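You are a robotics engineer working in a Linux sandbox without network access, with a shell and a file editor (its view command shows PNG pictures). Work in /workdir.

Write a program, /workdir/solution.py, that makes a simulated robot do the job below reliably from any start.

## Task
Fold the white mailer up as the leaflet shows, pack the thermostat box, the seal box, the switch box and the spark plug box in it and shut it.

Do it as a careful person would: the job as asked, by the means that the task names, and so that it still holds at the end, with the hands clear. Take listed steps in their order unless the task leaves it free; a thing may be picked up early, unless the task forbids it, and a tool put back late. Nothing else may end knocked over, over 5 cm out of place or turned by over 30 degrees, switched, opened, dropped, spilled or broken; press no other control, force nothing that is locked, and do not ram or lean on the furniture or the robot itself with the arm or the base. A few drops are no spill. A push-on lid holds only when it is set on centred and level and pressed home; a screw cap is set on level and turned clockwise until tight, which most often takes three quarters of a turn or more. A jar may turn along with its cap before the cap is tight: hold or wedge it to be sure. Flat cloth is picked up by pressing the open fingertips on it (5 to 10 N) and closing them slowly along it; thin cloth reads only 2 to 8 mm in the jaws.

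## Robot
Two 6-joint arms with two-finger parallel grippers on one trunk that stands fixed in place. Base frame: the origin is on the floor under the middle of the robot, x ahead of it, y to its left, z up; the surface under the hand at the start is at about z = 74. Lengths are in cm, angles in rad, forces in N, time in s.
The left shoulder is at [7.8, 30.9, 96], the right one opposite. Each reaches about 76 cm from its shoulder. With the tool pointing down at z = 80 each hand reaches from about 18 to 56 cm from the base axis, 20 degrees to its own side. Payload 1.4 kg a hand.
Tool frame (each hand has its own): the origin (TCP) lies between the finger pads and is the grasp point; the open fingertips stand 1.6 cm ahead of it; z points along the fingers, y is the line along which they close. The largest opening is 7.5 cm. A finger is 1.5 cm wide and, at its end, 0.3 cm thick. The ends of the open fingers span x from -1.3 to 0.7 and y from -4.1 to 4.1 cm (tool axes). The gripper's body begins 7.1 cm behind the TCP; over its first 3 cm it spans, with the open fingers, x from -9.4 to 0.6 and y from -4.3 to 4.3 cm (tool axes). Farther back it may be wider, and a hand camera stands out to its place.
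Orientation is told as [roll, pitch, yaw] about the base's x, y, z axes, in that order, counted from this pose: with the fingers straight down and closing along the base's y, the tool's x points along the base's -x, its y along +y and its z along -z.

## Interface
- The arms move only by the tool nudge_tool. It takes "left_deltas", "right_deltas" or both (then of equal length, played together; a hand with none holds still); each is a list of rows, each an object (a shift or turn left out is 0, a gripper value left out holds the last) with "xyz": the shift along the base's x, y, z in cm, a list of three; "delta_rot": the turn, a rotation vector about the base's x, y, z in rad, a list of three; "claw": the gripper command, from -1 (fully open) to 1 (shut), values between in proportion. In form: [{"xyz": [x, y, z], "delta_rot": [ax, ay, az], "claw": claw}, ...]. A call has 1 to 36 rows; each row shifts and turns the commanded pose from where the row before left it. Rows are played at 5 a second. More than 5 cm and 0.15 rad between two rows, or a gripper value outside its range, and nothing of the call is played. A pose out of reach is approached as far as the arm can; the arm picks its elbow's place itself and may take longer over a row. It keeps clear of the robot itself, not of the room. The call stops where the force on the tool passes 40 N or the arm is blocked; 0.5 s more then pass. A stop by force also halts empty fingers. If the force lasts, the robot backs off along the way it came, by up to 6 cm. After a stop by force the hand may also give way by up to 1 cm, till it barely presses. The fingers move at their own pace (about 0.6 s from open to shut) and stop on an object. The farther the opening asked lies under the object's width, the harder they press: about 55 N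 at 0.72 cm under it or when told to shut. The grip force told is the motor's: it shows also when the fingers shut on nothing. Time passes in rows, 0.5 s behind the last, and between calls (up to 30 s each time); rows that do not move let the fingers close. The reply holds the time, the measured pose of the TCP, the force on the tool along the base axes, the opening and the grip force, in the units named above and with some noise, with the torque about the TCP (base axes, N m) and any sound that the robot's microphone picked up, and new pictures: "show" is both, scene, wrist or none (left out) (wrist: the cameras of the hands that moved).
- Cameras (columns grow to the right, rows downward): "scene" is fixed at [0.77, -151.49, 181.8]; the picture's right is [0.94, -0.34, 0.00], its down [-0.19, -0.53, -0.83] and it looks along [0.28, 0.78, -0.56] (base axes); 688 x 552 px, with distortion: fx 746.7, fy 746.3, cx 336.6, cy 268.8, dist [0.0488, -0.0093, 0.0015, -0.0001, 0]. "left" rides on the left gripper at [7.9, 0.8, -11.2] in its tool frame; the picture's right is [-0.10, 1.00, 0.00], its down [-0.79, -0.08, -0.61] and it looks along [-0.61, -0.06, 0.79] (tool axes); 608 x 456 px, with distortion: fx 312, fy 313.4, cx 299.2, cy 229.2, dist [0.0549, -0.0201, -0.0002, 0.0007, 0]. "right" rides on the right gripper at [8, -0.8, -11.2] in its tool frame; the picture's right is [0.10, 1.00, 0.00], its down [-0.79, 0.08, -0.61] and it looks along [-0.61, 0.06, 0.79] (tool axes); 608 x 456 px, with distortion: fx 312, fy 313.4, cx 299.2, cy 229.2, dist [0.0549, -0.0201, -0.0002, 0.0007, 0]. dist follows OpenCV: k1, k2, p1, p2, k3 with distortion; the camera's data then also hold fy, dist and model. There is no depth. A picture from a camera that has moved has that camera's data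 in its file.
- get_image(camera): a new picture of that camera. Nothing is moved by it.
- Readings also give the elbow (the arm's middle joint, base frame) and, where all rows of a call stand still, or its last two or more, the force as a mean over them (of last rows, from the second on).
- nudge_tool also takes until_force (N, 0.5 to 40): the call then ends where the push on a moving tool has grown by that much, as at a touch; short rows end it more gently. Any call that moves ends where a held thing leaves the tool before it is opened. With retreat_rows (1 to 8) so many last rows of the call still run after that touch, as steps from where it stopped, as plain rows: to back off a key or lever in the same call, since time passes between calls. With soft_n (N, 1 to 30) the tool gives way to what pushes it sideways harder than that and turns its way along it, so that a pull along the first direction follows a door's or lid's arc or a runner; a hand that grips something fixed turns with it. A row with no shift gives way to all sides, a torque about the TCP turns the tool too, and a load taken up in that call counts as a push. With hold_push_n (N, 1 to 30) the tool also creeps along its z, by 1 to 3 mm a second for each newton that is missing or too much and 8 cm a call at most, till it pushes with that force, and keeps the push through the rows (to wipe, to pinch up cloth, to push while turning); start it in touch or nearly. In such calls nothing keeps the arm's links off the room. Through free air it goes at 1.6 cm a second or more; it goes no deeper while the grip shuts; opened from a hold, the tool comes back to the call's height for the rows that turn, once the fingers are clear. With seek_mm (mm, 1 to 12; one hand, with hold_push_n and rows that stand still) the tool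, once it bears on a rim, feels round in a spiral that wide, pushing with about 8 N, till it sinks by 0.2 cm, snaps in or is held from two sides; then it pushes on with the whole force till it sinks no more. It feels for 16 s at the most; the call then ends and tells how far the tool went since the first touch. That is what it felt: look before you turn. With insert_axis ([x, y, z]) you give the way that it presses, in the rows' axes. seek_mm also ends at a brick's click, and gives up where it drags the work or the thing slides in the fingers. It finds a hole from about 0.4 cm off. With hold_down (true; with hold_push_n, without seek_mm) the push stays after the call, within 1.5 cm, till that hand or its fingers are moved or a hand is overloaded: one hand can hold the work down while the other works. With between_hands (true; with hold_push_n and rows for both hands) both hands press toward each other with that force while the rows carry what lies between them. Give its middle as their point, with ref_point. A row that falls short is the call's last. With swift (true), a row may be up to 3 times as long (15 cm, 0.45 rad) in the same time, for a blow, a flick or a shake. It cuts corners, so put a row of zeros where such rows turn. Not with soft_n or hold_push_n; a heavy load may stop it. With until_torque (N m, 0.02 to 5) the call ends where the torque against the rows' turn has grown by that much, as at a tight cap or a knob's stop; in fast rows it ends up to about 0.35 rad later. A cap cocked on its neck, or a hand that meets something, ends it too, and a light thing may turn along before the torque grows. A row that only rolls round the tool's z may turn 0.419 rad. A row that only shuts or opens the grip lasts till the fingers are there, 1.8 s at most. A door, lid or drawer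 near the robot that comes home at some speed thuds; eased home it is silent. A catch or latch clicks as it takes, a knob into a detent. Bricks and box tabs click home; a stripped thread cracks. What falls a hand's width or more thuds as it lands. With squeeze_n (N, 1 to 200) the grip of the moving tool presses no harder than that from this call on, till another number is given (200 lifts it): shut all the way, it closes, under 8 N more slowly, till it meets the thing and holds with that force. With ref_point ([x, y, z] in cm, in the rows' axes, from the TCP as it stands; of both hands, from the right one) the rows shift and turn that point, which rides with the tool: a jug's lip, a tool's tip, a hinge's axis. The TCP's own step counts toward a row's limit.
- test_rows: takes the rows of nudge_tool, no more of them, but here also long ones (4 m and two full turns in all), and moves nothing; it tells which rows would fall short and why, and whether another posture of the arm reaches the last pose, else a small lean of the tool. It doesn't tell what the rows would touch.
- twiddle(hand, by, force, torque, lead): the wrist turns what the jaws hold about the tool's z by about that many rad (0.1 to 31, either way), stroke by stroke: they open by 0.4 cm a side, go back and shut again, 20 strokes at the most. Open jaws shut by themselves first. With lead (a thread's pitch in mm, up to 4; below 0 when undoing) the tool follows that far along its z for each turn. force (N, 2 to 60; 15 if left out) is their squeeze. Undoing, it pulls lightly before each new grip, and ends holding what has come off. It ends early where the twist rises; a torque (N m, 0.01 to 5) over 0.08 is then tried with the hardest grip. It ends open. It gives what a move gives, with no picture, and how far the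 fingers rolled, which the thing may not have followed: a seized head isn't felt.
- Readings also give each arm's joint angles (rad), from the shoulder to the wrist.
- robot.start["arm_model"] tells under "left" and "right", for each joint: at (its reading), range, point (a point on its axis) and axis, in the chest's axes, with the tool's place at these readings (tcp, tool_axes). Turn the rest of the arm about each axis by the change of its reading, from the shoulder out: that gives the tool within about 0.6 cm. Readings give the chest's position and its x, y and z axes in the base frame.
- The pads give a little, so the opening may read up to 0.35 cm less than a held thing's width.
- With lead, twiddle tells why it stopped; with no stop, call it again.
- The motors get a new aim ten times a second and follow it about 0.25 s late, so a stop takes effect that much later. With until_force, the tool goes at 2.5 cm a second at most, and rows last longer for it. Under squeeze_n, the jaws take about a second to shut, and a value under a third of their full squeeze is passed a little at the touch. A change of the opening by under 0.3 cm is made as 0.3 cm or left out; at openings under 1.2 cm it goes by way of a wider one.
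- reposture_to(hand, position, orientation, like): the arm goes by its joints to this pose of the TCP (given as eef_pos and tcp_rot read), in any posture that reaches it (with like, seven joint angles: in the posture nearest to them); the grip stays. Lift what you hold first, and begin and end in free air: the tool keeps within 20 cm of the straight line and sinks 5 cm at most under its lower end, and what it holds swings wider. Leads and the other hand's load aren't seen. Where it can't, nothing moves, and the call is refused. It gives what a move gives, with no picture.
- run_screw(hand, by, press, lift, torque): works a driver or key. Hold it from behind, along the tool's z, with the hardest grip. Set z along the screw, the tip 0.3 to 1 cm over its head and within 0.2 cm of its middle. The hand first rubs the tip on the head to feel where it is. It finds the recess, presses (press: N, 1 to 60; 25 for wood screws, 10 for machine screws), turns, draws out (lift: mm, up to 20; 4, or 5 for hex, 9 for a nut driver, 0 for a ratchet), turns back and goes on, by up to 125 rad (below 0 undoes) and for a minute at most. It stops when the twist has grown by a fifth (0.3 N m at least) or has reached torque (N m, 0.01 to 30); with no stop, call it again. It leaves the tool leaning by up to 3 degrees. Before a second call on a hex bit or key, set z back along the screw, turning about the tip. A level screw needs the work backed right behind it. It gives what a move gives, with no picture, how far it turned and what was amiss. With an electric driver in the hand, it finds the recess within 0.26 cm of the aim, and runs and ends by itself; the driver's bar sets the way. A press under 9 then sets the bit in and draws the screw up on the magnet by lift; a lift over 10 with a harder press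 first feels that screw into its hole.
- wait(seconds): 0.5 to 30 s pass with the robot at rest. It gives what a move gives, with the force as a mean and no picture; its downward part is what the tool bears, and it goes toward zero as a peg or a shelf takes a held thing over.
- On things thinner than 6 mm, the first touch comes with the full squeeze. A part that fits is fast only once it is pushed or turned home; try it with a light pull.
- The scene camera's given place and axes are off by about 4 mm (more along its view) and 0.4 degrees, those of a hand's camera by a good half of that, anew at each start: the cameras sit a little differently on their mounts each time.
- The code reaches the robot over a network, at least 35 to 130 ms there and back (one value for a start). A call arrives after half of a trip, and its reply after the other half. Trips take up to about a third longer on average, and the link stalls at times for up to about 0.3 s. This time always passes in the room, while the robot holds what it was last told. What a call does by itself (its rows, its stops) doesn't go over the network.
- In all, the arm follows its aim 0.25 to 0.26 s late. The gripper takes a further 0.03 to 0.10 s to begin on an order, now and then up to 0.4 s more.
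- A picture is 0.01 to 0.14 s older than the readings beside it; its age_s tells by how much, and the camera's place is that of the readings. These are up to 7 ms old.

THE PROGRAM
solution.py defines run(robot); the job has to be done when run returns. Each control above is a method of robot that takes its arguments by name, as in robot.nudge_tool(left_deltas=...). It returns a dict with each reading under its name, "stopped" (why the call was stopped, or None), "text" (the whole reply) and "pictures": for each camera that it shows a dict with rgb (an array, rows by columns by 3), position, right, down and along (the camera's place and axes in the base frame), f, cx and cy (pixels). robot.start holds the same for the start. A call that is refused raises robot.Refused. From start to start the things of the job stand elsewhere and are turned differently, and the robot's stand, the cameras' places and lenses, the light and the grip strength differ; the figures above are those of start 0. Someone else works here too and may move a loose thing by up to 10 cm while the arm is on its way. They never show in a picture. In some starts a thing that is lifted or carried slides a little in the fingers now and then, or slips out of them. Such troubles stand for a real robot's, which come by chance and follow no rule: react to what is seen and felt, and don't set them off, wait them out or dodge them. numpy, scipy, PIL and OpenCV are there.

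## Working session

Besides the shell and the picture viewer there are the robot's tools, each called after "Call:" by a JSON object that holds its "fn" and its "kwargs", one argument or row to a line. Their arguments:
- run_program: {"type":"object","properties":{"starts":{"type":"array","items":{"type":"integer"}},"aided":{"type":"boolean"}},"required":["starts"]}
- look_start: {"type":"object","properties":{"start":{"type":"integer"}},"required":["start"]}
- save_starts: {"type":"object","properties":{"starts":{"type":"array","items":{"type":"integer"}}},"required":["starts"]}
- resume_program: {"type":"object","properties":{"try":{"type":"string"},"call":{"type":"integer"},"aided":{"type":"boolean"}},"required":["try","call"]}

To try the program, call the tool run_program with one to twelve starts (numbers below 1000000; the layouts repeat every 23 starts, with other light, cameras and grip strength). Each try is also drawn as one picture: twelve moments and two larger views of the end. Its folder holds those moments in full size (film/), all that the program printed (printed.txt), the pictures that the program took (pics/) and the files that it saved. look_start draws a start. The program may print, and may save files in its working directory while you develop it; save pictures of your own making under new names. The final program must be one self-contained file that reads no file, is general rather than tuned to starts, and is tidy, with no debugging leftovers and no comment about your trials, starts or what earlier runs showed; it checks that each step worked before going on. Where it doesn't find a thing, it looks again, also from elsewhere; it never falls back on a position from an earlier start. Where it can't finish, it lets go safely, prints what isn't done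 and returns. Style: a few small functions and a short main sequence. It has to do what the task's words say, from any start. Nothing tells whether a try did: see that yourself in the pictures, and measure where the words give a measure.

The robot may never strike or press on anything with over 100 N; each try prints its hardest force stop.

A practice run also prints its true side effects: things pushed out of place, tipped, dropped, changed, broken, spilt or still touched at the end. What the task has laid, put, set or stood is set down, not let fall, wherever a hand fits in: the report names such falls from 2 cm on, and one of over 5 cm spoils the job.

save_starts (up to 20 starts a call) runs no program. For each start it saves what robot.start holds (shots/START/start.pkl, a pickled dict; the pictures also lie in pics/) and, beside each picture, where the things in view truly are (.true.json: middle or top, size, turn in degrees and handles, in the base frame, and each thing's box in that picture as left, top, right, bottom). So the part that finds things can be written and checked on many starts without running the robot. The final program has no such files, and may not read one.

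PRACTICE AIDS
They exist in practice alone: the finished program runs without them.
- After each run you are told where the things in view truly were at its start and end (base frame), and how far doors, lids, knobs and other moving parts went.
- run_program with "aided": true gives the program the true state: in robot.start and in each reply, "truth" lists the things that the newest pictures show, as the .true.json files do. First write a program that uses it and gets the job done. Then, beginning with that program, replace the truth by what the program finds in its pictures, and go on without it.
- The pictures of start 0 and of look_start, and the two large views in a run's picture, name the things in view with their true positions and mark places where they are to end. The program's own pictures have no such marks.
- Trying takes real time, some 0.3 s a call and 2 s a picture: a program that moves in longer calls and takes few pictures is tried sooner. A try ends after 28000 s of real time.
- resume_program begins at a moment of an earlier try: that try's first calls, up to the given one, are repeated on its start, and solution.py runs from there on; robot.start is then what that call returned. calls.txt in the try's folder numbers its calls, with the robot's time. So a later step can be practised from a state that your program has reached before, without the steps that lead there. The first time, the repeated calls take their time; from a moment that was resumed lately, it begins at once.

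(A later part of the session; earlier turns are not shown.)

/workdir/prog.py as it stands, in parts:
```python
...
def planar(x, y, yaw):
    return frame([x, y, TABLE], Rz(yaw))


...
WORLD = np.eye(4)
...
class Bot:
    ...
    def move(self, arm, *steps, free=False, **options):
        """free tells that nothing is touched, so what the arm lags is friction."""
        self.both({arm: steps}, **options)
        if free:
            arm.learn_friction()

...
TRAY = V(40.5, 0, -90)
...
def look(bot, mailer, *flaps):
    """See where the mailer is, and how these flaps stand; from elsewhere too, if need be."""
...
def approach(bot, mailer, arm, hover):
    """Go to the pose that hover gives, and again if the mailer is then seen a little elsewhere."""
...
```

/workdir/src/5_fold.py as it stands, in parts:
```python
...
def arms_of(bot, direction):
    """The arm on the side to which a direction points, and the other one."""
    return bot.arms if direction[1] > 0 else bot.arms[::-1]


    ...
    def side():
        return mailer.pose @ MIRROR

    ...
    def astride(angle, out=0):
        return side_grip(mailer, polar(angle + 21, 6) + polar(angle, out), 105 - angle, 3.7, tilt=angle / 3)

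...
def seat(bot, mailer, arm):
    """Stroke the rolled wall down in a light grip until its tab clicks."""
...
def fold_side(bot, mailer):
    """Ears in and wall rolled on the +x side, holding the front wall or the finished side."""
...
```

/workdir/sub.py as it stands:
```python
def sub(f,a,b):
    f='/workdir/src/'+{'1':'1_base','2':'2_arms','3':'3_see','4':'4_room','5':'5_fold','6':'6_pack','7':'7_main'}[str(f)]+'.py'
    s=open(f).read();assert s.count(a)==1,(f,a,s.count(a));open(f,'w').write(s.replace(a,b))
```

Call:
{"fn": "resume_program", "kwargs": {
  "try": "065_start19",
  "call": 232,
  "aided": true
}}

```text
start 19: the program ran to its end; ended at 621 s after 144 calls; force stops 0; side effects: none; picture: runs/066_start19/film.png
truly, at the start (base frame, cm): white mailer middle [47.1, 2.7, 74.1], turned 175.0 degrees; thermostat box middle [52.4, 33.7, 75.3], turned -110.0 degrees; white mailer inside top [47.1, 2.3, 74.3], turned 175.0 degrees; seal box middle [47.1, 46.2, 74.9], turned 31.0 degrees; switch box middle [39.1, -32.7, 75.3], turned -151.0 degrees; spark plug box middle [49.4, -43.4, 75.1], turned -168.0 degrees; white mailer right lid wing middle [36.0, -12.4, 74.1], turned to 0.0 degrees (shut 90.0, open 0.0); white mailer tuck flap middle [45.1, -20.7, 74.1], turned to -0.0 degrees (shut 90.0, open 0.0); white mailer lid middle [45.8, -13.2, 74.1], turned to -0.0 degrees (shut 90.0, open 0.0); white mailer right back ear middle [35.7, -4.3, 74.1], turned to 0.0 degrees (shut 90.0, open 0.0); white mailer right front ear middle [37.1, 11.5, 74.1], turned to -0.0 degrees (shut 90.0, open 0.0); white mailer back wall middle [46.4, -5.4, 74.1], turned to -0.0 degrees (shut 90.0, open 0.0); white mailer right inner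 wall middle [29.1, 4.2, 74.1], turned to -0.0 degrees (shut 90.0, open 0.0); white mailer right wall top middle [32.2, 4.0, 74.1], turned to -0.0 degrees (shut 90.0, open 0.0); white mailer right outer wall middle [35.4, 3.7, 74.1], turned to -0.0 degrees (shut 90.0, open 0.0); white mailer left lid wing middle [55.5, -14.1, 74.1], turned to 0.0 degrees (shut 90.0, open 0.0)
truly, at the end (base frame, cm): white mailer middle [40.2, -0.8, 74.1], turned -92.0 degrees; thermostat box middle [37.0, 46.6, 75.3], turned -62.0 degrees; white mailer inside top [40.6, -0.8, 74.3], turned -92.0 degrees; seal box middle [47.1, 46.2, 74.9], turned 31.0 degrees; switch box middle [54.6, -35.6, 75.3], turned 174.0 degrees; spark plug box middle [56.2, -26.9, 75.1], turned -177.0 degrees; white mailer right lid wing middle [45.4, -10.8, 85.0], turned to -0.3 degrees (shut 90.0, open 0.0); white mailer left lid wing middle [45.9, 8.9, 85.0], turned to 1.2 degrees (shut 90.0, open 0.0); white mailer right wall top middle [39.9, -9.3, 80.0], turned to 83.4 degrees (shut 90.0, open 0.0); white mailer left wall top middle [40.4, 7.7, 80.1], turned to 73.7 degrees (shut 90.0, open 0.0); white mailer tuck flap middle [45.3, -0.9, 92.4], turned to 13.8 degrees (shut 90.0, open 0.0); white mailer right front ear middle [36.9, -9.2, 77.0], turned to 89.4 degrees (shut 90.0, open 0.0); white mailer right outer wall middle [39.9, -9.7, 77.1], turned to 89.5 degrees (shut 90.0, open 0.0); white mailer right inner wall middle [40.0, -8.9, 77.2], turned to 95.8 degrees (shut 90.0, open 0.0); white mailer left front ear middle [37.4, 7.8, 77.0], turned to 89.5 degrees (shut 90.0, open 0.0); white mailer left outer wall middle [40.4, 8.0, 77.1], turned to 89.7 degrees (shut 90.0, open 0.0)
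truly, parts that move: white mailer right lid wing turns from 90 (shut) to 0 (open) degrees: 0 at the start, -0.3 to 2.9 on the way, -0.3 at the end; white mailer tuck flap turns from 90 (shut) to 0 (open) degrees: -0 at the start, -0 to 44.9 on the way, 13.8 at the end; white mailer lid turns from 90 (shut) to 0 (open) degrees: -0 at the start, -13.9 to 1.5 on the way, 0.9 at the end; white mailer right back ear turns from 90 (shut) to 0 (open) degrees: 0 at the start, -57.3 to 147.5 on the way, 89.4 at the end; white mailer right front ear turns from 90 (shut) to 0 (open) degrees: -0 at the start, -11.7 to 152.5 on the way, 89.4 at the end; white mailer back wall turns from 90 (shut) to 0 (open) degrees: -0 at the start, -0 to 154.6 on the way, 87.7 at the end; white mailer right inner wall turns from 90 (shut) to 0 (open) degrees: -0 at the start, -0 to 112.3 on the way, 95.8 at the end; white mailer right wall top turns from 90 (shut) to 0 (open) degrees: -0 at the start, -0 to 99 on the way, 83.4 at the end
```

```bash
cd /workdir && C=150 ./LS 066 19 '## 4' | grep -v 'sweep\|seat>wait\|seat>grip\|fold_ears\|take_front\|stand_back' | cut -c1-150 | head -70
```

```text
## 4 fold the first side (call 232)
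240   see l check_place:839 0.90 ok err(0.56 0.22 0.1) sd 0.19 tuck 18/14
273 raise_side>approach>travel L(25.8 -0.9 7.1)e(0.0 0.1 -0.1)F(2 -0 -1)o0.00
274   see l raise_side>approach>check_place:839 0.93 ok err(0.29 0.34 0.6) sd 0.17 tuck 18/14 +back ear 86/80
275 raise_side:1301 R(-4.8 -4.9 4.1)e(-0.2 0.3 -0.3)F(0 -3 -0)o0.24 | M(40.6 -0.6 -91 z1.0 t5) 
276 raise_side:1302 L(19.4 -1.1 0.8)e(-0.0 -0.1 -0.1)F(2 3 -2)o0.00
277 raise_side:1303 L(19.2 -1.1 2.3)e(-0.2 -0.1 -0.3)F(3 3 -4)o0.00 R(-4.7 -5.5 2.9)e(-0.4 -0.0 -0.2)F(-3 -0 19)o0.24 | M(40.4 -0.6 -91 z0.2 t0) Lo=11
278 raise_side:1304 L(9.6 -0.9 7.8)e(-0.8 -0.3 0.4)F(0 3 -0)o3.35 | B=85 Lbe=89 Lfe=89 Lo=88 
279 raise_side:1307 L(7.7 -1.1 5.4)e(-0.6 -0.3 0.0)F(2 -4 4)o3.38 | Li=11 Lt=96 
280 roll:1324 L(6.4 -0.6 1.8)e(-1.1 0.4 0.6)F(1 -2 2)o3.40 | Li=55 
281 roll:1325 L(7.7 -0.5 1.8)e(-0.8 0.5 0.5)F(-3 1 -1)o1.05 | Li=108 Lt=70 
282 roll>grip L(7.6 -0.6 1.9)e(-0.7 0.5 0.6)F(-4 2 -1)o0.89
283 leave_wall:1217 L(7.6 -0.7 1.8)e(-0.7 0.4 0.5)F(-4 3 0)o0.89
284 leave_wall>grip L(7.5 -0.7 1.8)e(-0.8 0.4 0.5)F(-1 0 -0)o2.59
285 leave_wall:1219 L(13.1 -4.4 13.4)e(-0.4 0.6 0.4)F(-2 2 -0)o2.59
286 leave_front:1196 R(-4.5 -5.3 3.1)e(0.0 0.1 -0.0)F(-1 3 4)o0.24
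287 leave_front>grip R(-4.5 -5.5 3.0)e(0.0 -0.1 -0.1)F(0 1 0)o3.05 | M(40.4 -0.3 -91 z0.1 t0) 
288 leave_front:1198 R(-13.7 -6.6 15.3)e(0.3 0.6 0.2)F(1 1 -1)o3.05
290   see l look:829 0.93 ok err(0.31 0.26 0.9) sd 0.19 tuck 18/14 +front ear 83/90 +top 48/70 +inner 64/109
291   see r look:829 0.94 ok err(0.37 0.28 1.0) sd 0.15 +front ear 83/90 +top 50/70 +inner 64/109
## 5 turn to the other side (call 291)
## 6 fold the second side (call 291)
292 take_wall>approach>travel L(-13.2 -4.4 11.9)e(0.3 -0.4 -0.1)F(0 1 2)o3.40
293   see l take_wall>approach>check_place:839 0.83 ok err(0.39 0.23 0.8) sd 0.16 -front ear 85/90 -back ear 83/90 -top 50/70 -inner 64/109
294 take_wall:1208 L(-8.3 -1.0 2.0)e(0.2 -0.0 -0.2)F(1 -0 1)o3.40
295 take_wall>grip L(-8.2 -1.1 1.8)e(0.2 -0.1 -0.4)F(1 -1 4)o0.86 | M(40.4 -0.6 -91 z0.2 t0) 
296 take_wall:1212 L(-8.3 -1.3 1.7)e(0.2 -0.3 -0.5)F(0 -0 14)o0.86
297   see r check_place:839 0.91 ok err(0.39 0.26 0.4) sd 0.18 -front ear 85/90 -back ear 82/90 -top 49/69 -inner 64/111
325 raise_side>approach>travel R(26.0 -0.9 7.1)e(0.1 0.1 -0.1)F(-3 -3 0)o0.00
326   see r raise_side>approach>check_place:839 0.88 ok err(0.34 0.15 1.0) sd 0.17 -back ear 83/90 -outer 99/90 -top 51/70 -inner 64/110
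327 raise_side:1301 L(-9.3 -1.2 2.4)e(-0.3 -0.2 -0.1)F(2 2 -1)o0.86 | M(40.2 0.1 -91 z1.6 t6) 
328 raise_side:1302 R(19.3 -1.3 0.6)e(-0.2 -0.3 -0.3)F(2 2 -4)o0.00
329 raise_side:1303 L(-8.1 -1.9 1.7)e(0.5 -0.8 -0.5)F(-3 -3 17)o0.86 R(19.4 -0.9 2.5)e(-0.0 0.1 -0.2)F(2 3 -3)o0.00 | M(40.1 -0.7 -91 z0.2 t0) Ro=13 R
330 raise_side:1304 R(10.0 -0.9 7.6)e(-0.4 -0.3 0.3)F(2 4 -0)o3.35 | Rfe=90 Ro=90 Rt=10 
331 raise_side:1307 R(8.3 -1.0 5.2)e(0.0 -0.2 -0.2)F(1 -2 5)o3.40 | Rbe=90 Ri=10 Rt=99 
332 roll:1324 R(7.3 -0.7 1.7)e(-0.2 0.3 0.4)F(2 -2 2)o3.43 | Ri=53 
333 roll:1325 R(8.6 -0.6 1.7)e(0.1 0.4 0.4)F(-1 1 0)o0.92 | Ri=111 Rt=69 
334 roll>grip R(8.4 -0.6 1.7)e(0.1 0.5 0.4)F(-1 1 0)o0.86
335 leave_wall:1217 R(8.4 -0.6 1.7)e(0.1 0.5 0.4)F(0 1 -1)o0.86
336 leave_wall>grip R(7.9 -0.7 1.6)e(-0.3 0.4 0.4)F(-1 2 -1)o2.57 | Ri=92 
337 leave_wall:1219 R(12.7 -4.6 13.3)e(-0.8 0.4 0.3)F(-2 2 0)o2.57 | Ri=61 Rt=55 
338 leave_wall:1217 L(-8.2 -1.4 1.9)e(0.5 -0.4 -0.3)F(-0 -0 3)o0.86
339 leave_wall>grip L(-8.3 -1.4 1.9)e(0.5 -0.4 -0.3)F(0 1 0)o2.57
340 leave_wall:1219 L(-13.1 -4.3 13.5)e(0.4 0.7 0.5)F(2 2 1)o2.57 | Rfe=87 Ro=51 
342   see l look:829 0.93 ok err(0.49 0.31 1.0) sd 0.18 +top 51/55 -front ear 84/90 -back ear 82/90 -top 51/70 -inner 64/109
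343   see r look:829 0.93 ok err(0.55 0.31 0.9) sd 0.15 +top 50/55 -front ear 84/90 -back ear 82/90 -top 51/70 -inner 64/109
NOT OK fold the second side
344 take_wall>approach>travel L(-13.1 -4.2 12.1)e(0.4 -0.2 0.1)F(-1 2 2)o3.40
345   see l take_wall>approach>check_place:839 0.79 ok err(0.43 0.26 0.6) sd 0.16 +inner 65/61 -front ear 85/90 -back ear 82/90 -top 52/70 -inner 64/1
346 take_wall:1208 L(-8.3 -1.1 2.2)e(0.2 -0.1 0.0)F(1 1 1)o3.40
347 take_wall>grip L(-8.2 -1.0 2.2)e(0.3 -0.0 0.0)F(1 -0 2)o0.86
348 take_wall:1212 L(-8.4 -1.3 1.9)e(0.1 -0.3 -0.3)F(-0 -5 20)o0.86
349   see r check_place:839 0.89 ok err(0.46 0.40 0.5) sd 0.19 front 92/88 +top 49/55 -front ear 85/90 -back ear 81/90 -top 51/72 -inner 64/109
350 catch_side>approach>travel R(17.0 -0.6 10.2)e(-0.0 -0.1 -0.3)F(-1 -0 2)o3.73
351   see r catch_side>approach>check_place:839 0.77 ok err(0.46 0.40 0.5) sd 0.18 +top 51/55 -back ear 81/90 -top 52/72 -inner 65/109
352 catch_side:1317 R(8.4 -0.7 5.5)e(-0.1 0.1 0.2)F(2 -2 -1)o3.73 | Ro=76 
353 roll:1324 R(7.5 -1.1 1.3)e(-0.0 -0.1 0.1)F(3 -2 2)o3.27 | Ro=88 Ri=83 Rt=74 
354 roll:1325 R(8.6 -0.9 1.2)e(0.1 0.1 -0.0)F(-2 1 -0)o0.89 | Ri=112 Rt=68 
355 roll>grip R(8.3 -1.1 1.3)e(0.1 0.0 0.0)F(-1 2 -1)o0.86
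357 seat:1334 R(8.2 -1.1 2.4)e(-0.3 -0.1 -0.4)F(-0 1 -3)o1.49
360 seat:1337 R(8.6 -1.4 2.1)e(0.1 -0.4 -0.1)F(1 -4 21)o0.89
361 seat:1338 R(8.4 -1.2 2.4)e(-0.1 -0.2 0.6)F(2 -5 11)o0.89
363 seat:1334 R(8.0 -1.0 2.7)e(-0.4 0.0 -0.1)F(1 1 -2)o1.51
366 seat:1337 R(8.7 -1.7 0.5)e(0.2 -0.7 -1.7)F(-1 3 10)o0.95 | Ri=96 Rt=84 >>['heard: click']
367 seat:1338 R(8.4 -1.3 0.7)e(-0.1 -0.3 -1.1)F(2 -1 0)o0.92
368 leave_wall:1217 R(8.4 -1.3 0.7)e(-0.1 -0.3 -1.1)F(2 1 0)o0.92
369 leave_wall>grip R(8.4 -1.3 0.7)e(-0.0 -0.3 -1.1)F(1 -1 -0)o2.62
370 leave_wall:1219 R(12.9 -4.3 13.4)e(-0.6 0.7 0.4)F(-2 2 0)o2.62
371 leave_wall:1217 L(-8.4 -1.0 2.1)e(0.0 0.1 -0.2)F(0 -2 6)o0.86
372 leave_wall>grip L(-8.3 -0.9 2.1)e(0.1 0.2 -0.1)F(0 0 2)o2.57
```

```bash
cd /workdir && cat > e6.py <<'EOF'
from sub import sub
sub(5, '''    approach(bot, mailer, arm, lambda: astride(50, 8))
    bot.move(arm, astride(50, 2), *[astride(angle) for angle in range(50, 91, 10)], speed=5, rest=0)
''', '''    start = min(mailer.angle['+outer'], 90)
    approach(bot, mailer, arm, lambda: astride(start, 8))
    bot.move(arm, astride(start, 2), *[astride(angle) for angle in np.linspace(start, 90, 5)], speed=5, rest=0)
''')
sub(5, '''def fold_side(bot, mailer):
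    """Ears in and wall rolled on the +x side, holding the front wall or the finished side."""
    first, flat = mailer.angle['-outer'] < 70, mailer.angle['+outer'] < 25
    holder, arm = arms_of(bot, -(planar(*TRAY) @ mailer.mirror)[:3, 0])
    if mailer.angle['+outer'] > 80:
        return True
''', '''def fold_side(bot, mailer, number):
    """Ears in and wall rolled on the +x side, holding the front wall or the finished side."""
    if mailer.locked_sides == number:
        return True
    first, flat = number == 1, mailer.angle['+outer'] < 25
    holder, arm = arms_of(bot, -(planar(*TRAY) @ mailer.mirror)[:3, 0])
''')
sub(5, '''    if seat(bot, mailer, arm):
''', '''    if seat(bot, mailer, arm):
        mailer.locked_sides = number
''')
sub(5, '''    look(bot, mailer, '+outer')
    return mailer.angle['+outer'] > 80
''', '''    look(bot, mailer, '+outer')
    if mailer.angle['+outer'] < 70:
        mailer.locked_sides = number - 1
    return mailer.locked_sides == number
''')
sub(3, "self.arms, self.mirror = arms, WORLD", "self.arms, self.mirror, self.locked_sides = arms, WORLD, 0")
sub(7, """            ('fold the first side', fold_side), ('turn to the other side', other_side), ('fold the second side', fold_side),
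""", """            ('fold the first side', fold_side, 1), ('turn to the other side', other_side),
            ('fold the second side', fold_side, 2),
""")
EOF
python3 e6.py && STOP='' ./build dev && mkdir -p bak/src_067 && cp src/* bak/src_067/
```

```text
(no output)
```

Call:
{"fn": "run_program", "kwargs": {
  "starts": [21,22,23,24,26,29],
  "aided": true
}}

```text
start 21: the program ran to its end; ended at 524 s after 314 calls; force stops 2, the hardest at 40 N; side effects: none; picture: runs/067_start21/film.png
truly, at the start (base frame, cm): white mailer middle [47.0, -11.5, 74.1], turned -29.0 degrees; thermostat box middle [54.9, 25.3, 75.3], turned 149.0 degrees; white mailer inside top [47.2, -11.2, 74.3], turned -29.0 degrees; seal box middle [60.2, 34.2, 74.9], turned -171.0 degrees; switch box middle [36.5, -43.7, 75.3], turned -131.0 degrees; spark plug box middle [50.4, -34.9, 75.1], turned -115.0 degrees; white mailer left inner wall middle [31.2, -2.8, 74.1], turned to -0.0 degrees (shut 90.0, open 0.0); white mailer left front ear middle [33.8, -13.3, 74.1], turned to -0.0 degrees (shut 90.0, open 0.0); white mailer left wall top middle [33.9, -4.3, 74.1], turned to -0.0 degrees (shut 90.0, open 0.0); white mailer front wall middle [43.2, -18.6, 74.1], turned to 0.0 degrees (shut 90.0, open 0.0); white mailer left outer wall middle [36.8, -5.9, 74.1], turned to -0.0 degrees (shut 90.0, open 0.0); white mailer left back ear middle [41.5, 0.6, 74.1], turned to 0.0 degrees (shut 90.0, open 0.0); white mailer left lid wing middle [46.2, 7.2, 74.1], turned to 0.0 degrees (shut 90.0, open 0.0); white mailer right front ear middle [52.6, -23.7, 74.1], turned to -0.0 degrees (shut 90.0, open 0.0); white mailer back wall middle [50.9, -4.5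, 74.1], turned to -0.0 degrees (shut 90.0, open 0.0); white mailer right outer wall middle [57.3, -17.2, 74.1], turned to -0.0 degrees (shut 90.0, open 0.0)
truly, at the end (base frame, cm): white mailer middle [43.8, -2.5, 79.3], turned -103.0 degrees; thermostat box middle [52.4, 48.1, 75.3], turned -159.0 degrees; white mailer inside top [43.9, -2.5, 78.9], turned -103.0 degrees; seal box middle [60.2, 34.2, 74.9], turned -171.0 degrees; switch box middle [36.5, -43.7, 75.3], turned -131.0 degrees; spark plug box middle [48.1, -46.3, 75.1], turned 158.0 degrees; white mailer right front ear middle [44.8, -11.5, 82.5], turned to 88.5 degrees (shut 90.0, open 0.0); white mailer right outer wall middle [43.5, -13.4, 79.3], turned to 49.3 degrees (shut 90.0, open 0.0); white mailer right wall top middle [45.6, -15.8, 79.3], turned to 52.5 degrees (shut 90.0, open 0.0); white mailer right inner wall middle [47.2, -13.3, 79.3], turned to 63.2 degrees (shut 90.0, open 0.0); white mailer left inner wall middle [47.7, 15.2, 79.4], turned to 0.2 degrees (shut 90.0, open 0.0); white mailer left front ear middle [48.8, 7.4, 84.8], turned to -0.5 degrees (shut 90.0, open 0.0); white mailer left wall top middle [47.0, 12.2, 79.4], turned to 0.4 degrees (shut 90.0, open 0.0); white mailer front wall middle [46.5, -3.1, 84.8], turned to 83.4 degrees (shut 90.0, open 0.0); white mailer left outer wall middle [46.3, 9.0, 79.4], turned to -0.8 degrees (shut 90.0, open 0.0); white mailer right lid wing middle [52.1, -14.4, 74.6], turned to 0.3 degrees (shut 90.0, open 0.0)
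truly, parts that move: white mailer left inner wall turns from 90 (shut) to 0 (open) degrees: -0 at the start, -0 to 0.2 on the way, 0.2 at the end; white mailer left front ear turns from 90 (shut) to 0 (open) degrees: -0 at the start, -11.5 to -0 on the way, -0.5 at the end; white mailer left wall top turns from 90 (shut) to 0 (open) degrees: -0 at the start, -0 to 0.4 on the way, 0.4 at the end; white mailer front wall turns from 90 (shut) to 0 (open) degrees: 0 at the start, 0 to 140.4 on the way, 83.4 at the end; white mailer left outer wall turns from 90 (shut) to 0 (open) degrees: -0 at the start, -10.5 to 2.9 on the way, -0.8 at the end; white mailer left back ear turns from 90 (shut) to 0 (open) degrees: 0 at the start, -56.6 to 0.7 on the way, -0.1 at the end; white mailer left lid wing turns from 90 (shut) to 0 (open) degrees: 0 at the start, 0 to 0.8 on the way, 0.8 at the end; white mailer right front ear turns from 90 (shut) to 0 (open) degrees: -0 at the start, -11.5 to 156.7 on the way, 88.5 at the end
Stopped: the front wall is not in the fingers. Not done: fold the first side, turn to the other side, fold the second side, pack the thermostat box, pack the switch box, pack the seal box, pack the spark plug box, fold the left wing, fold the right wing, fold the tuck flap, shut the lid

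start 22: the program ran to its end; ended at 904 s after 539 calls; force stops 0; side effects: none; picture: runs/067_start22/film.png
truly, at the start (base frame, cm): white mailer middle [42.4, 10.5, 74.1], turned 141.0 degrees; thermostat box middle [53.8, 26.8, 75.3], turned 74.0 degrees; white mailer inside top [42.2, 10.2, 74.3], turned 141.0 degrees; seal box middle [44.3, 39.5, 74.9], turned -109.0 degrees; switch box middle [25.2, -36.2, 75.3], turned 12.0 degrees; spark plug box middle [42.8, -41.9, 75.1], turned 103.0 degrees; white mailer right outer wall middle [33.4, 18.0, 74.1], turned to -0.0 degrees (shut 90.0, open 0.0); white mailer right wall top middle [30.9, 20.0, 74.1], turned to -0.0 degrees (shut 90.0, open 0.0); white mailer right front ear middle [39.2, 23.4, 74.1], turned to -0.0 degrees (shut 90.0, open 0.0); white mailer right inner wall middle [28.4, 22.0, 74.1], turned to -0.0 degrees (shut 90.0, open 0.0); white mailer right back ear middle [29.1, 11.2, 74.1], turned to 0.0 degrees (shut 90.0, open 0.0); white mailer front wall middle [47.5, 16.7, 74.1], turned to 0.0 degrees (shut 90.0, open 0.0); white mailer back wall middle [37.3, 4.3, 74.1], turned to -0.0 degrees (shut 90.0, open 0.0); white mailer tuck flap middle [27.6, -7.6, 74.1], turned to -0.0 degrees (shut 90.0, open 0.0); white mailer right lid wing middle [24.7, 4.4, 74.1], turned to 0.0 degrees (shut 90.0, open 0.0); white mailer left lid wing middle [39.9, -8.1, 74.1], turned to 0.0 degrees (shut 90.0, open 0.0)
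truly, at the end (base frame, cm): white mailer middle [40.4, 0.3, 74.1], turned -90.0 degrees; white mailer right wall top middle [40.3, -8.2, 80.0], turned to 80.3 degrees (shut 90.0, open 0.0); white mailer left wall top middle [40.4, 8.9, 80.0], turned to 83.4 degrees (shut 90.0, open 0.0); white mailer right outer wall middle [40.3, -8.5, 77.1], turned to 89.6 degrees (shut 90.0, open 0.0); white mailer left outer wall middle [40.4, 9.2, 77.1], turned to 89.6 degrees (shut 90.0, open 0.0); white mailer right inner wall middle [40.3, -7.8, 77.2], turned to 98.9 degrees (shut 90.0, open 0.0); white mailer right lid wing middle [40.4, -7.2, 77.6], turned to 95.6 degrees (shut 90.0, open 0.0); white mailer left inner wall middle [40.4, 8.5, 77.2], turned to 95.8 degrees (shut 90.0, open 0.0); white mailer left lid wing middle [40.5, 7.9, 77.6], turned to 93.4 degrees (shut 90.0, open 0.0); nail brush middle [49.4, -30.8, 75.7], turned -88.0 degrees; white mailer lid middle [40.4, 0.3, 79.7], turned to 91.5 degrees (shut 90.0, open 0.0); white mailer front wall middle [35.2, 0.4, 77.0], turned to 89.2 degrees (shut 90.0, open 0.0); white mailer tuck flap middle [35.5, 0.4, 76.9], turned to 88.1 degrees (shut 90.0, open 0.0); white mailer back wall middle [45.5, 0.3, 77.1], turned to 91.2 degrees (shut 90.0, open 0.0); sponge middle [60.9, 41.0, 75.6]
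truly, parts that move: white mailer right outer wall turns from 90 (shut) to 0 (open) degrees: -0 at the start, -0 to 90.5 on the way, 89.6 at the end; white mailer right wall top turns from 90 (shut) to 0 (open) degrees: -0 at the start, -0 to 99.2 on the way, 80.3 at the end; white mailer right front ear turns from 90 (shut) to 0 (open) degrees: -0 at the start, -8.3 to 161.4 on the way, 89.4 at the end; white mailer right inner wall turns from 90 (shut) to 0 (open) degrees: -0 at the start, -0 to 110.7 on the way, 98.9 at the end; white mailer right back ear turns from 90 (shut) to 0 (open) degrees: 0 at the start, -60 to 152.3 on the way, 89.5 at the end; white mailer front wall turns from 90 (shut) to 0 (open) degrees: 0 at the start, 0 to 144.7 on the way, 89.2 at the end; white mailer back wall turns from 90 (shut) to 0 (open) degrees: -0 at the start, -0 to 155.4 on the way, 91.2 at the end; white mailer tuck flap turns from 90 (shut) to 0 (open) degrees: -0 at the start, -0 to 117.9 on the way, 88.1 at the end

start 23: the program ran to its end; ended at 901 s after 649 calls; force stops 0; side effects: thermostat box was let fall 2 cm into its place; picture: runs/067_start23/film.png
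truly, at the start (base frame, cm): white mailer middle [48.7, -4.3, 74.1], turned 39.0 degrees; thermostat box middle [61.3, 17.5, 75.3], turned 8.0 degrees; white mailer inside top [48.4, -4.0, 74.3], turned 39.0 degrees; seal box middle [56.7, 28.8, 74.9], turned -98.0 degrees; switch box middle [51.9, -43.5, 75.3], turned -19.0 degrees; spark plug box middle [41.0, -53.7, 75.1], turned -59.0 degrees; white mailer left inner wall middle [34.6, -15.8, 74.1], turned to -0.0 degrees (shut 90.0, open 0.0); white mailer left wall top middle [37.1, -13.8, 74.1], turned to -0.0 degrees (shut 90.0, open 0.0); white mailer left outer wall middle [39.6, -11.8, 74.1], turned to -0.0 degrees (shut 90.0, open 0.0); white mailer left back ear middle [35.4, -5.0, 74.1], turned to 0.0 degrees (shut 90.0, open 0.0); white mailer left front ear middle [45.4, -17.2, 74.1], turned to -0.0 degrees (shut 90.0, open 0.0); white mailer left lid wing middle [31.0, 1.8, 74.1], turned to 0.0 degrees (shut 90.0, open 0.0); white mailer back wall middle [43.6, 1.9, 74.1], turned to -0.0 degrees (shut 90.0, open 0.0); white mailer front wall middle [53.7, -10.5, 74.1], turned to 0.0 degrees (shut 90.0, open 0.0); white mailer lid middle [38.6, 8.0, 74.1], turned to -0.0 degrees (shut 90.0, open 0.0); white mailer tuck flap middle [33.8, 13.8, 74.1], turned to -0.0 degrees (shut 90.0, open 0.0)
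truly, at the end (base frame, cm): white mailer middle [40.8, 0.6, 74.1], turned -89.0 degrees; thermostat box middle [60.7, 31.3, 76.4], turned 9.0 degrees; white mailer inside top [41.2, 0.6, 74.3], turned -89.0 degrees; seal box middle [56.7, 28.8, 74.9], turned -98.0 degrees; switch box middle [51.9, -43.5, 75.3], turned -19.0 degrees; spark plug box middle [41.0, -53.7, 75.1], turned -59.0 degrees; white mailer left lid wing middle [45.9, 10.5, 85.0], turned to 1.2 degrees (shut 90.0, open 0.0); white mailer right lid wing middle [46.1, -9.1, 85.0], turned to 1.4 degrees (shut 90.0, open 0.0); white mailer left wall top middle [40.7, 9.2, 80.0], turned to 83.1 degrees (shut 90.0, open 0.0); white mailer tuck flap middle [45.5, 0.7, 92.4], turned to 13.6 degrees (shut 90.0, open 0.0); white mailer right wall top middle [40.9, -7.9, 80.0], turned to 81.1 degrees (shut 90.0, open 0.0); white mailer left outer wall middle [40.7, 9.5, 77.1], turned to 89.5 degrees (shut 90.0, open 0.0); white mailer left inner wall middle [40.7, 8.8, 77.2], turned to 96.1 degrees (shut 90.0, open 0.0); white mailer right outer wall middle [40.9, -8.2, 77.1], turned to 89.6 degrees (shut 90.0, open 0.0); white mailer right inner wall middle [40.9, -7.5, 77.2], turned to 98.1 degrees (shut 90.0, open 0.0); white mailer lid middle [46.1, 0.7, 84.9], turned to 0.6 degrees (shut 90.0, open 0.0)
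truly, parts that move: white mailer left inner wall turns from 90 (shut) to 0 (open) degrees: -0 at the start, -0 to 110.6 on the way, 96.1 at the end; white mailer left wall top turns from 90 (shut) to 0 (open) degrees: -0 at the start, -0.1 to 98.1 on the way, 83.1 at the end; white mailer left outer wall turns from 90 (shut) to 0 (open) degrees: -0 at the start, -0 to 90.4 on the way, 89.5 at the end; white mailer left back ear turns from 90 (shut) to 0 (open) degrees: 0 at the start, -47.6 to 150.8 on the way, 89.4 at the end; white mailer left front ear turns from 90 (shut) to 0 (open) degrees: -0 at the start, -24.4 to 155.6 on the way, 89.4 at the end; white mailer left lid wing turns from 90 (shut) to 0 (open) degrees: 0 at the start, -1.4 to 1.2 on the way, 1.2 at the end; white mailer back wall turns from 90 (shut) to 0 (open) degrees: -0 at the start, -0 to 151.8 on the way, 89 at the end; white mailer front wall turns from 90 (shut) to 0 (open) degrees: 0 at the start, 0 to 145.3 on the way, 90 at the end
Stopped: the thermostat box cannot be taken. Not done: pack the thermostat box, pack the switch box, pack the seal box, pack the spark plug box, fold the left wing, fold the right wing, fold the tuck flap, shut the lid

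start 24: the program ran to its end; ended at 1082 s after 643 calls; force stops 1, the hardest at 40 N; side effects: none; picture: runs/067_start24/film.png
truly, at the start (base frame, cm): white mailer middle [49.1, -5.1, 74.1], turned -63.0 degrees; thermostat box middle [38.8, 33.1, 75.3], turned -150.0 degrees; white mailer inside top [49.5, -4.9, 74.3], turned -63.0 degrees; seal box middle [66.0, 22.7, 74.9], turned 33.0 degrees; switch box middle [49.0, -29.2, 75.3], turned 60.0 degrees; spark plug box middle [37.1, -30.9, 75.1], turned 148.0 degrees; white mailer right front ear middle [47.0, -18.2, 74.1], turned to -0.0 degrees (shut 90.0, open 0.0); white mailer front wall middle [42.0, -8.7, 74.1], turned to 0.0 degrees (shut 90.0, open 0.0); white mailer left front ear middle [37.2, 0.9, 74.1], turned to -0.0 degrees (shut 90.0, open 0.0); white mailer left inner wall middle [40.9, 11.1, 74.1], turned to -0.0 degrees (shut 90.0, open 0.0); white mailer right outer wall middle [54.5, -15.5, 74.1], turned to -0.0 degrees (shut 90.0, open 0.0); white mailer left wall top middle [42.3, 8.3, 74.1], turned to -0.0 degrees (shut 90.0, open 0.0); white mailer right wall top middle [55.9, -18.4, 74.1], turned to -0.0 degrees (shut 90.0, open 0.0); white mailer left outer wall middle [43.8, 5.4, 74.1], turned to -0.0 degrees (shut 90.0, open 0.0); white mailer right inner wall middle [57.3, -21.2, 74.1], turned to -0.0 degrees (shut 90.0, open 0.0); white mailer right back ear middle [61.1, -11.0, 74.1], turned to 0.0 degrees (shut 90.0, open 0.0)
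truly, at the end (base frame, cm): white mailer left wall top middle [39.7, 10.5, 80.0], turned to 81.2 degrees (shut 90.0, open 0.0); white mailer right wall top middle [39.6, -6.5, 80.0], turned to 82.2 degrees (shut 90.0, open 0.0); white mailer left outer wall middle [39.7, 10.9, 77.1], turned to 89.6 degrees (shut 90.0, open 0.0); white mailer left inner wall middle [39.7, 10.2, 77.2], turned to 98.0 degrees (shut 90.0, open 0.0); white mailer left lid wing middle [39.8, 9.5, 77.6], turned to 96.9 degrees (shut 90.0, open 0.0); white mailer right outer wall middle [39.6, -6.8, 77.1], turned to 89.6 degrees (shut 90.0, open 0.0); white mailer right lid wing middle [39.7, -5.6, 77.6], turned to 92.1 degrees (shut 90.0, open 0.0); white mailer right inner wall middle [39.6, -6.1, 77.2], turned to 97.0 degrees (shut 90.0, open 0.0); white mailer lid middle [39.7, 2.0, 79.7], turned to 91.2 degrees (shut 90.0, open 0.0); white mailer front wall middle [34.5, 2.0, 77.0], turned to 89.3 degrees (shut 90.0, open 0.0); white mailer tuck flap middle [34.8, 2.0, 77.0], turned to 88.3 degrees (shut 90.0, open 0.0); white mailer back wall middle [44.7, 2.0, 77.1], turned to 91.2 degrees (shut 90.0, open 0.0); nail brush middle [60.9, -35.0, 75.7], turned -85.0 degrees
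truly, parts that move: white mailer right front ear turns from 90 (shut) to 0 (open) degrees: -0 at the start, -14.6 to 156.7 on the way, 89.4 at the end; white mailer front wall turns from 90 (shut) to 0 (open) degrees: 0 at the start, 0 to 141.8 on the way, 89.3 at the end; white mailer left front ear turns from 90 (shut) to 0 (open) degrees: -0 at the start, -14.6 to 162.6 on the way, 89.4 at the end; white mailer left inner wall turns from 90 (shut) to 0 (open) degrees: -0 at the start, -0 to 108.4 on the way, 98 at the end; white mailer right outer wall turns from 90 (shut) to 0 (open) degrees: -0 at the start, -0 to 90.4 on the way, 89.6 at the end; white mailer left wall top turns from 90 (shut) to 0 (open) degrees: -0 at the start, -0 to 98.1 on the way, 81.2 at the end; white mailer right wall top turns from 90 (shut) to 0 (open) degrees: -0 at the start, -0 to 96.7 on the way, 82.2 at the end; white mailer left outer wall turns from 90 (shut) to 0 (open) degrees: -0 at the start, -0 to 90.3 on the way, 89.6 at the end

start 26: the program ran to its end; ended at 966 s after 609 calls; force stops 0; side effects: none; picture: runs/067_start26/film.png
truly, at the start (base frame, cm): white mailer middle [49.9, 5.4, 74.1], turned 110.0 degrees; thermostat box middle [52.1, 24.6, 75.3], turned -96.0 degrees; white mailer inside top [49.5, 5.3, 74.3], turned 110.0 degrees; seal box middle [62.4, 26.3, 74.9], turned -100.0 degrees; switch box middle [37.8, -17.3, 75.3], turned 65.0 degrees; spark plug box middle [51.7, -38.8, 75.1], turned -155.0 degrees; white mailer left lid wing middle [38.3, -9.3, 74.1], turned to 0.0 degrees (shut 90.0, open 0.0); white mailer tuck flap middle [27.9, -2.6, 74.1], turned to -0.0 degrees (shut 90.0, open 0.0); white mailer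 lid middle [34.9, -0.1, 74.1], turned to -0.0 degrees (shut 90.0, open 0.0); white mailer left back ear middle [46.2, -7.4, 74.1], turned to 0.0 degrees (shut 90.0, open 0.0); white mailer back wall middle [42.3, 2.7, 74.1], turned to -0.0 degrees (shut 90.0, open 0.0); white mailer right lid wing middle [31.5, 9.1, 74.1], turned to 0.0 degrees (shut 90.0, open 0.0); white mailer left outer wall middle [53.9, -5.6, 74.1], turned to -0.0 degrees (shut 90.0, open 0.0); white mailer left wall top middle [55.1, -8.6, 74.1], turned to -0.0 degrees (shut 90.0, open 0.0); white mailer left inner wall middle [56.1, -11.6, 74.1], turned to -0.0 degrees (shut 90.0, open 0.0); white mailer right back ear middle [38.8, 12.8, 74.1], turned to 0.0 degrees (shut 90.0, open 0.0)
truly, at the end (base frame, cm): white mailer left wall top middle [41.5, 9.5, 80.0], turned to 83.5 degrees (shut 90.0, open 0.0); white mailer right wall top middle [41.1, -7.6, 80.0], turned to 81.5 degrees (shut 90.0, open 0.0); white mailer right outer wall middle [41.1, -7.9, 77.1], turned to 89.6 degrees (shut 90.0, open 0.0); white mailer left outer wall middle [41.5, 9.8, 77.1], turned to 89.6 degrees (shut 90.0, open 0.0); white mailer left inner wall middle [41.5, 9.1, 77.2], turned to 95.7 degrees (shut 90.0, open 0.0); white mailer right inner wall middle [41.1, -7.2, 77.2], turned to 97.7 degrees (shut 90.0, open 0.0); white mailer left lid wing middle [41.6, 8.3, 77.6], turned to 99.0 degrees (shut 90.0, open 0.0); white mailer right lid wing middle [41.2, -6.4, 77.6], turned to 99.2 degrees (shut 90.0, open 0.0); white mailer lid middle [41.3, 1.0, 79.7], turned to 91.4 degrees (shut 90.0, open 0.0); white mailer front wall middle [36.1, 1.1, 77.0], turned to 89.1 degrees (shut 90.0, open 0.0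); white mailer tuck flap middle [36.4, 1.1, 76.9], turned to 88.2 degrees (shut 90.0, open 0.0); white mailer back wall middle [46.4, 0.8, 77.1], turned to 91.3 degrees (shut 90.0, open 0.0); nail brush middle [60.9, -40.0, 75.7], turned -85.0 degrees
truly, parts that move: white mailer left lid wing turns from 90 (shut) to 0 (open) degrees: 0 at the start, 0 to 171.8 on the way, 99 at the end; white mailer tuck flap turns from 90 (shut) to 0 (open) degrees: -0 at the start, -0 to 116.3 on the way, 88.2 at the end; white mailer lid turns from 90 (shut) to 0 (open) degrees: -0 at the start, -11.8 to 91.4 on the way, 91.4 at the end; white mailer left back ear turns from 90 (shut) to 0 (open) degrees: 0 at the start, -54.5 to 142.1 on the way, 89.5 at the end; white mailer back wall turns from 90 (shut) to 0 (open) degrees: -0 at the start, -0 to 153.8 on the way, 91.3 at the end; white mailer right lid wing turns from 90 (shut) to 0 (open) degrees: 0 at the start, 0 to 171.9 on the way, 99.2 at the end; white mailer left outer wall turns from 90 (shut) to 0 (open) degrees: -0 at the start, -0 to 90.4 on the way, 89.6 at the end; white mailer left wall top turns from 90 (shut) to 0 (open) degrees: -0 at the start, -0 to 98.1 on the way, 83.5 at the end

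start 29: the program ran to its end; ended at 959 s after 595 calls; force stops 1, the hardest at 40 N; side effects: none; picture: runs/067_start29/film.png
truly, at the start (base frame, cm): white mailer middle [44.2, 12.3, 74.1], turned 103.0 degrees; thermostat box middle [52.3, 45.9, 75.3], turned -41.0 degrees; white mailer inside top [43.8, 12.2, 74.3], turned 103.0 degrees; seal box middle [30.9, 45.4, 74.9], turned -75.0 degrees; switch box middle [42.6, -14.4, 75.3], turned -168.0 degrees; spark plug box middle [44.7, -37.8, 75.1], turned 114.0 degrees; white mailer right back ear middle [34.0, 21.0, 74.1], turned to 0.0 degrees (shut 90.0, open 0.0); white mailer right lid wing middle [26.4, 18.2, 74.1], turned to 0.0 degrees (shut 90.0, open 0.0); white mailer right outer wall middle [41.5, 23.8, 74.1], turned to -0.0 degrees (shut 90.0, open 0.0); white mailer right wall top middle [40.7, 26.9, 74.1], turned to -0.0 degrees (shut 90.0, open 0.0); white mailer right inner wall middle [40.0, 30.0, 74.1], turned to -0.0 degrees (shut 90.0, open 0.0); white mailer back wall middle [36.3, 10.5, 74.1], turned to -0.0 degrees (shut 90.0, open 0.0); white mailer lid middle [28.7, 8.7, 74.1], turned to -0.0 degrees (shut 90.0, open 0.0); nail brush middle [55.9, -30.0, 75.7], turned -85.0 degrees; white mailer right front ear middle [49.4, 24.6, 74.1], turned to -0.0 degrees (shut 90.0, open 0.0); white mailer tuck flap middle [21.4, 6.9, 74.1], turned to -0.0 degrees (shut 90.0, open 0.0)
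truly, at the end (base frame, cm): white mailer left wall top middle [39.1, 10.2, 80.0], turned to 82.0 degrees (shut 90.0, open 0.0); white mailer right wall top middle [38.8, -6.9, 80.0], turned to 83.0 degrees (shut 90.0, open 0.0); white mailer left outer wall middle [39.1, 10.5, 77.1], turned to 89.6 degrees (shut 90.0, open 0.0); white mailer left inner wall middle [39.1, 9.8, 77.2], turned to 97.3 degrees (shut 90.0, open 0.0); white mailer left lid wing middle [39.2, 9.1, 77.6], turned to 96.4 degrees (shut 90.0, open 0.0); white mailer right outer wall middle [38.8, -7.2, 77.1], turned to 89.6 degrees (shut 90.0, open 0.0); white mailer right inner wall middle [38.8, -6.5, 77.2], turned to 96.3 degrees (shut 90.0, open 0.0); white mailer right lid wing middle [38.9, -5.9, 77.6], turned to 95.1 degrees (shut 90.0, open 0.0); white mailer lid middle [39.0, 1.6, 79.7], turned to 91.4 degrees (shut 90.0, open 0.0); white mailer front wall middle [33.8, 1.7, 77.0], turned to 89.2 degrees (shut 90.0, open 0.0); white mailer tuck flap middle [34.1, 1.7, 76.9], turned to 88.1 degrees (shut 90.0, open 0.0); white mailer back wall middle [44.0, 1.5, 77.1], turned to 91.2 degrees (shut 90.0, open 0.0); nail brush middle [55.9, -30.0, 75.7], turned -85.0 degrees
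truly, parts that move: white mailer right back ear turns from 90 (shut) to 0 (open) degrees: 0 at the start, -57.7 to 146.2 on the way, 89.5 at the end; white mailer right lid wing turns from 90 (shut) to 0 (open) degrees: 0 at the start, 0 to 166 on the way, 95.1 at the end; white mailer right outer wall turns from 90 (shut) to 0 (open) degrees: -0 at the start, -0 to 90.4 on the way, 89.6 at the end; white mailer right wall top turns from 90 (shut) to 0 (open) degrees: -0 at the start, -0 to 99.2 on the way, 83 at the end; white mailer right inner wall turns from 90 (shut) to 0 (open) degrees: -0 at the start, -0 to 110.7 on the way, 96.3 at the end; white mailer back wall turns from 90 (shut) to 0 (open) degrees: -0 at the start, -0 to 154.7 on the way, 91.2 at the end; white mailer lid turns from 90 (shut) to 0 (open) degrees: -0 at the start, -12.7 to 91.4 on the way, 91.4 at the end; white mailer right front ear turns from 90 (shut) to 0 (open) degrees: -0 at the start, -14.4 to 161.6 on the way, 89.4 at the end
```

```bash
cd /workdir && grep -h "passed its limit" runs/067*/log.txt | grep -v STUCK | sed -E 's/ (thermo|seal|switch|spark)\([^)]*\)//g; s/:[0-9]+//g; s/\(the readings.*//' | cut -c1-230; C=150 ./LS 067 21 '## 4' | grep -v 'sweep\|fold_ears\|take_front\|stand_back' | cut -c1-170 | sed -n '9,44p'
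```

```text
262 t443 fold_side>seat>grip R(7.8 -1.0 2.8)e(-0.7 0.0 0.0)F(-0 1 1)o0.96 | Ri=110 >>['stopped in row 1 (left hand): the force on the tool passed its limit at 40 N 
306 t515 back_off>let_go>release>grip L(-0.6 1.4 9.9)e(3.2 6.5 6.9)F(-0 -1 3)o4.00 | M(44.4 -4.1 -103 z5.6 t96) Lbe=-0 Lid=5 >>['stopped in row 1 (left hand): the force on the tool passed its limit at 40 N 
287 t494 fold_side>seat>grip R(7.6 -0.7 1.7)e(-0.6 0.4 0.5)F(0 0 0)o1.47 | Ri=106 >>['stopped in row 1 (left hand): the force on the tool passed its limit at 40 N 
79 t122 position>drag L(9.5 -7.8 0.1)e(0.1 0.3 -0.2)F(-0 0 -0)o0.00 R(-10.0 8.2 0.5)e(-0.3 0.1 0.2)F(-1 0 4)o0.00 |  >>['stopped in row 7 (left hand): the force on the tool passed its limit at 40 N 
256 raise_side:1307 R(8.0 -1.1 5.3)e(-0.3 -0.3 -0.1)F(3 -3 6)o3.38 | Ro=85 Rt=94 Ri=11 
257 roll:1325 R(6.6 -0.7 1.9)e(-0.8 0.3 0.6)F(3 -3 3)o3.38 | Ro=89 Rt=98 Ri=52 
258 roll:1326 R(7.6 -0.6 1.8)e(-0.8 0.4 0.6)F(-1 2 2)o1.77 | Rt=78 Ri=90 
259 roll>grip R(7.8 -0.6 1.8)e(-0.5 0.5 0.6)F(-4 3 0)o0.88 | Rt=70 Ri=110 
260 seat>grip R(7.8 -0.6 1.9)e(-0.5 0.5 0.6)F(1 1 -0)o1.48
261 seat:1335 R(8.0 -0.9 2.8)e(-0.5 0.1 0.0)F(-1 -1 -2)o1.48 | Ri=106 
262 seat>grip R(7.8 -1.0 2.8)e(-0.7 0.0 0.0)F(-0 1 1)o0.96 | Ri=110 >>row 1 the force on the tool pa
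STUCK seat>grip>stopped_row:436 stopped in row 1 (left hand): the force on the tool passed its limit at 40 N (the readings are from after the stop); t
263 back_off>let_go:1537 L(-4.2 -5.2 3.1)e(0.0 0.0 0.0)F(-0 1 6)o0.26
264 back_off>let_go>release>grip L(-4.5 -5.5 2.8)e(-0.2 -0.2 -0.2)F(-0 0 1)o2.26
265 back_off>let_go:1547 L(-11.9 -5.1 19.2)e(-0.1 0.0 0.0)F(1 -1 -2)o2.26
266 back_off>let_go:1537 R(7.9 -0.9 2.8)e(0.1 0.0 -0.0)F(0 -1 -3)o0.94
267 back_off>let_go>release>grip R(7.6 -0.9 3.1)e(-0.1 0.1 0.2)F(-2 0 -1)o2.94 | M(40.7 0.9 -86 z0.1 t0) Ri=82 
268 back_off>let_go:1547 R(7.9 -8.7 19.0)e(-0.3 0.3 0.3)F(1 -1 -2)o2.94 | M(32.3 2.9 -84 z5.8 t83) F=83 Ro=52 Rt=52 Ri=63 Rbe=82 
272   see l look:829 0.20/0.38 NO err(8.49 -2.62 -5.2) sd 1.42 front 91/83 tuck 18/13 +back ear 89/82 +top 48/52 -back ear -26/-18
273   see r look:829 0.41/0.40 ok err(6.19 -0.33 -2.2) sd 0.24 front 91/83 back 96/87 tuck 18/13 +back ear 89/82 +outer 43/52 +top 37/52 +inner 56/63 
279 back_off>let_go:1537 L(0.9 0.6 9.8)e(4.8 5.8 6.7)F(-8 -4 25)o2.83
280 back_off>let_go>release>grip L(1.2 0.4 9.2)e(5.1 5.6 6.1)F(-4 -2 20)o4.94 | M(36.9 -2.7 -86 z6.0 t101) Lid=8 
281 back_off>let_go:1547 L(-11.4 -4.9 19.5)e(0.1 0.2 0.2)F(-0 -1 -2)o4.84 | M(32.3 3.5 -83 z5.8 t95) F=83 Lid=5 
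282 back_off>let_go:1537 R(25.4 -9.2 26.3)e(-0.0 0.0 0.3)F(-1 1 -1)o0.00
284   see l look:829 0.42/0.42 ok err(4.91 -0.24 -1.0) sd 0.19 front 91/83 lid 1/5 tuck 18/13 +back ear 89/82 +outer 52/46 +top 29/52 +inner 48/63 -ba
285   see r look:829 0.44/0.43 ok err(4.84 -0.27 -1.0) sd 0.16 front 91/83 back 97/90 lid 1/5 tuck 18/13 +back ear 89/82 +outer 39/46 +top 34/52 +inne
291 back_off>let_go:1537 L(2.7 1.1 9.9)e(6.7 6.1 6.8)F(-2 -2 19)o0.00
292 back_off>let_go:1547 L(-11.4 -4.7 19.4)e(0.1 0.2 0.2)F(0 -1 -2)o0.00 | M(39.6 -0.9 -95 z5.4 t83) F=83 Lbe=-5 Ro=52 
293 back_off>let_go:1537 R(25.8 -8.9 26.5)e(-0.1 0.0 0.5)F(-0 -0 -1)o0.00
295   see l look:829 0.10/0.44 NO err(-2.64 4.13 11.5) sd 1.43 front 93/83 back 97/91 lid 1/5 tuck 18/13 +back ear 89/82 +outer 31/52 +top 33/52 +inne
296   see r look:829 0.12/0.46 NO err(-2.64 4.13 11.5) sd 1.43 front 93/83 back 97/91 lid 1/5 tuck 18/13 +back ear 89/82 +outer 31/52 +top 33/52 +inne
298   see l look:829 0.08/0.57 ok err(5.67 -1.15 0.0) sd 0.27 front 93/83 lid 1/5 tuck 18/13 +back ear 89/82 +outer 40/52 +top 26/52 +inner 46/63 +win
299   see r look:829 0.58/0.57 ok err(5.72 -1.20 -0.0) sd 0.19 front 93/83 lid 1/5 tuck 18/13 +back ear 89/82 +outer 46/52 +top 18/52 +inner 41/63 +wi
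305 back_off>let_go:1537 L(-1.3 0.8 10.1)e(2.5 5.9 7.0)F(-7 -5 23)o2.00
306 back_off>let_go>release>grip L(-0.6 1.4 9.9)e(3.2 6.5 6.9)F(-0 -1 3)o4.00 | M(44.4 -4.1 -103 z5.6 t96) Lbe=-0 Lid=5 >>row 1 the force on the tool 
STUCK back_off>let_go>release>grip>stopped_row:436 stopped in row 1 (left hand): the force on the tool passed its limit at 40 N (the readings are from
307 back_off>let_go:1537 R(20.7 -9.6 24.8)e(-0.1 -0.1 -0.1)F(1 -2 -2)o0.00
311   see l look:829 0.48/0.49 ok err(4.98 -0.25 -0.4) sd 0.31 front 93/83 back 120/93 tuck 19/13 +outer 59/49 +top 16/52 +inner 38/63 +wing -5/1 -bac
312   see r look:829 0.62 ok err(4.91 -0.87 -0.1) sd 0.22 front 93/83 back 115/93 tuck 60/13 +outer 36/49 +top 18/52 +inner 45/63 +wing -5/1 -back ear
STUCK  the front wall is not in the fingers
```

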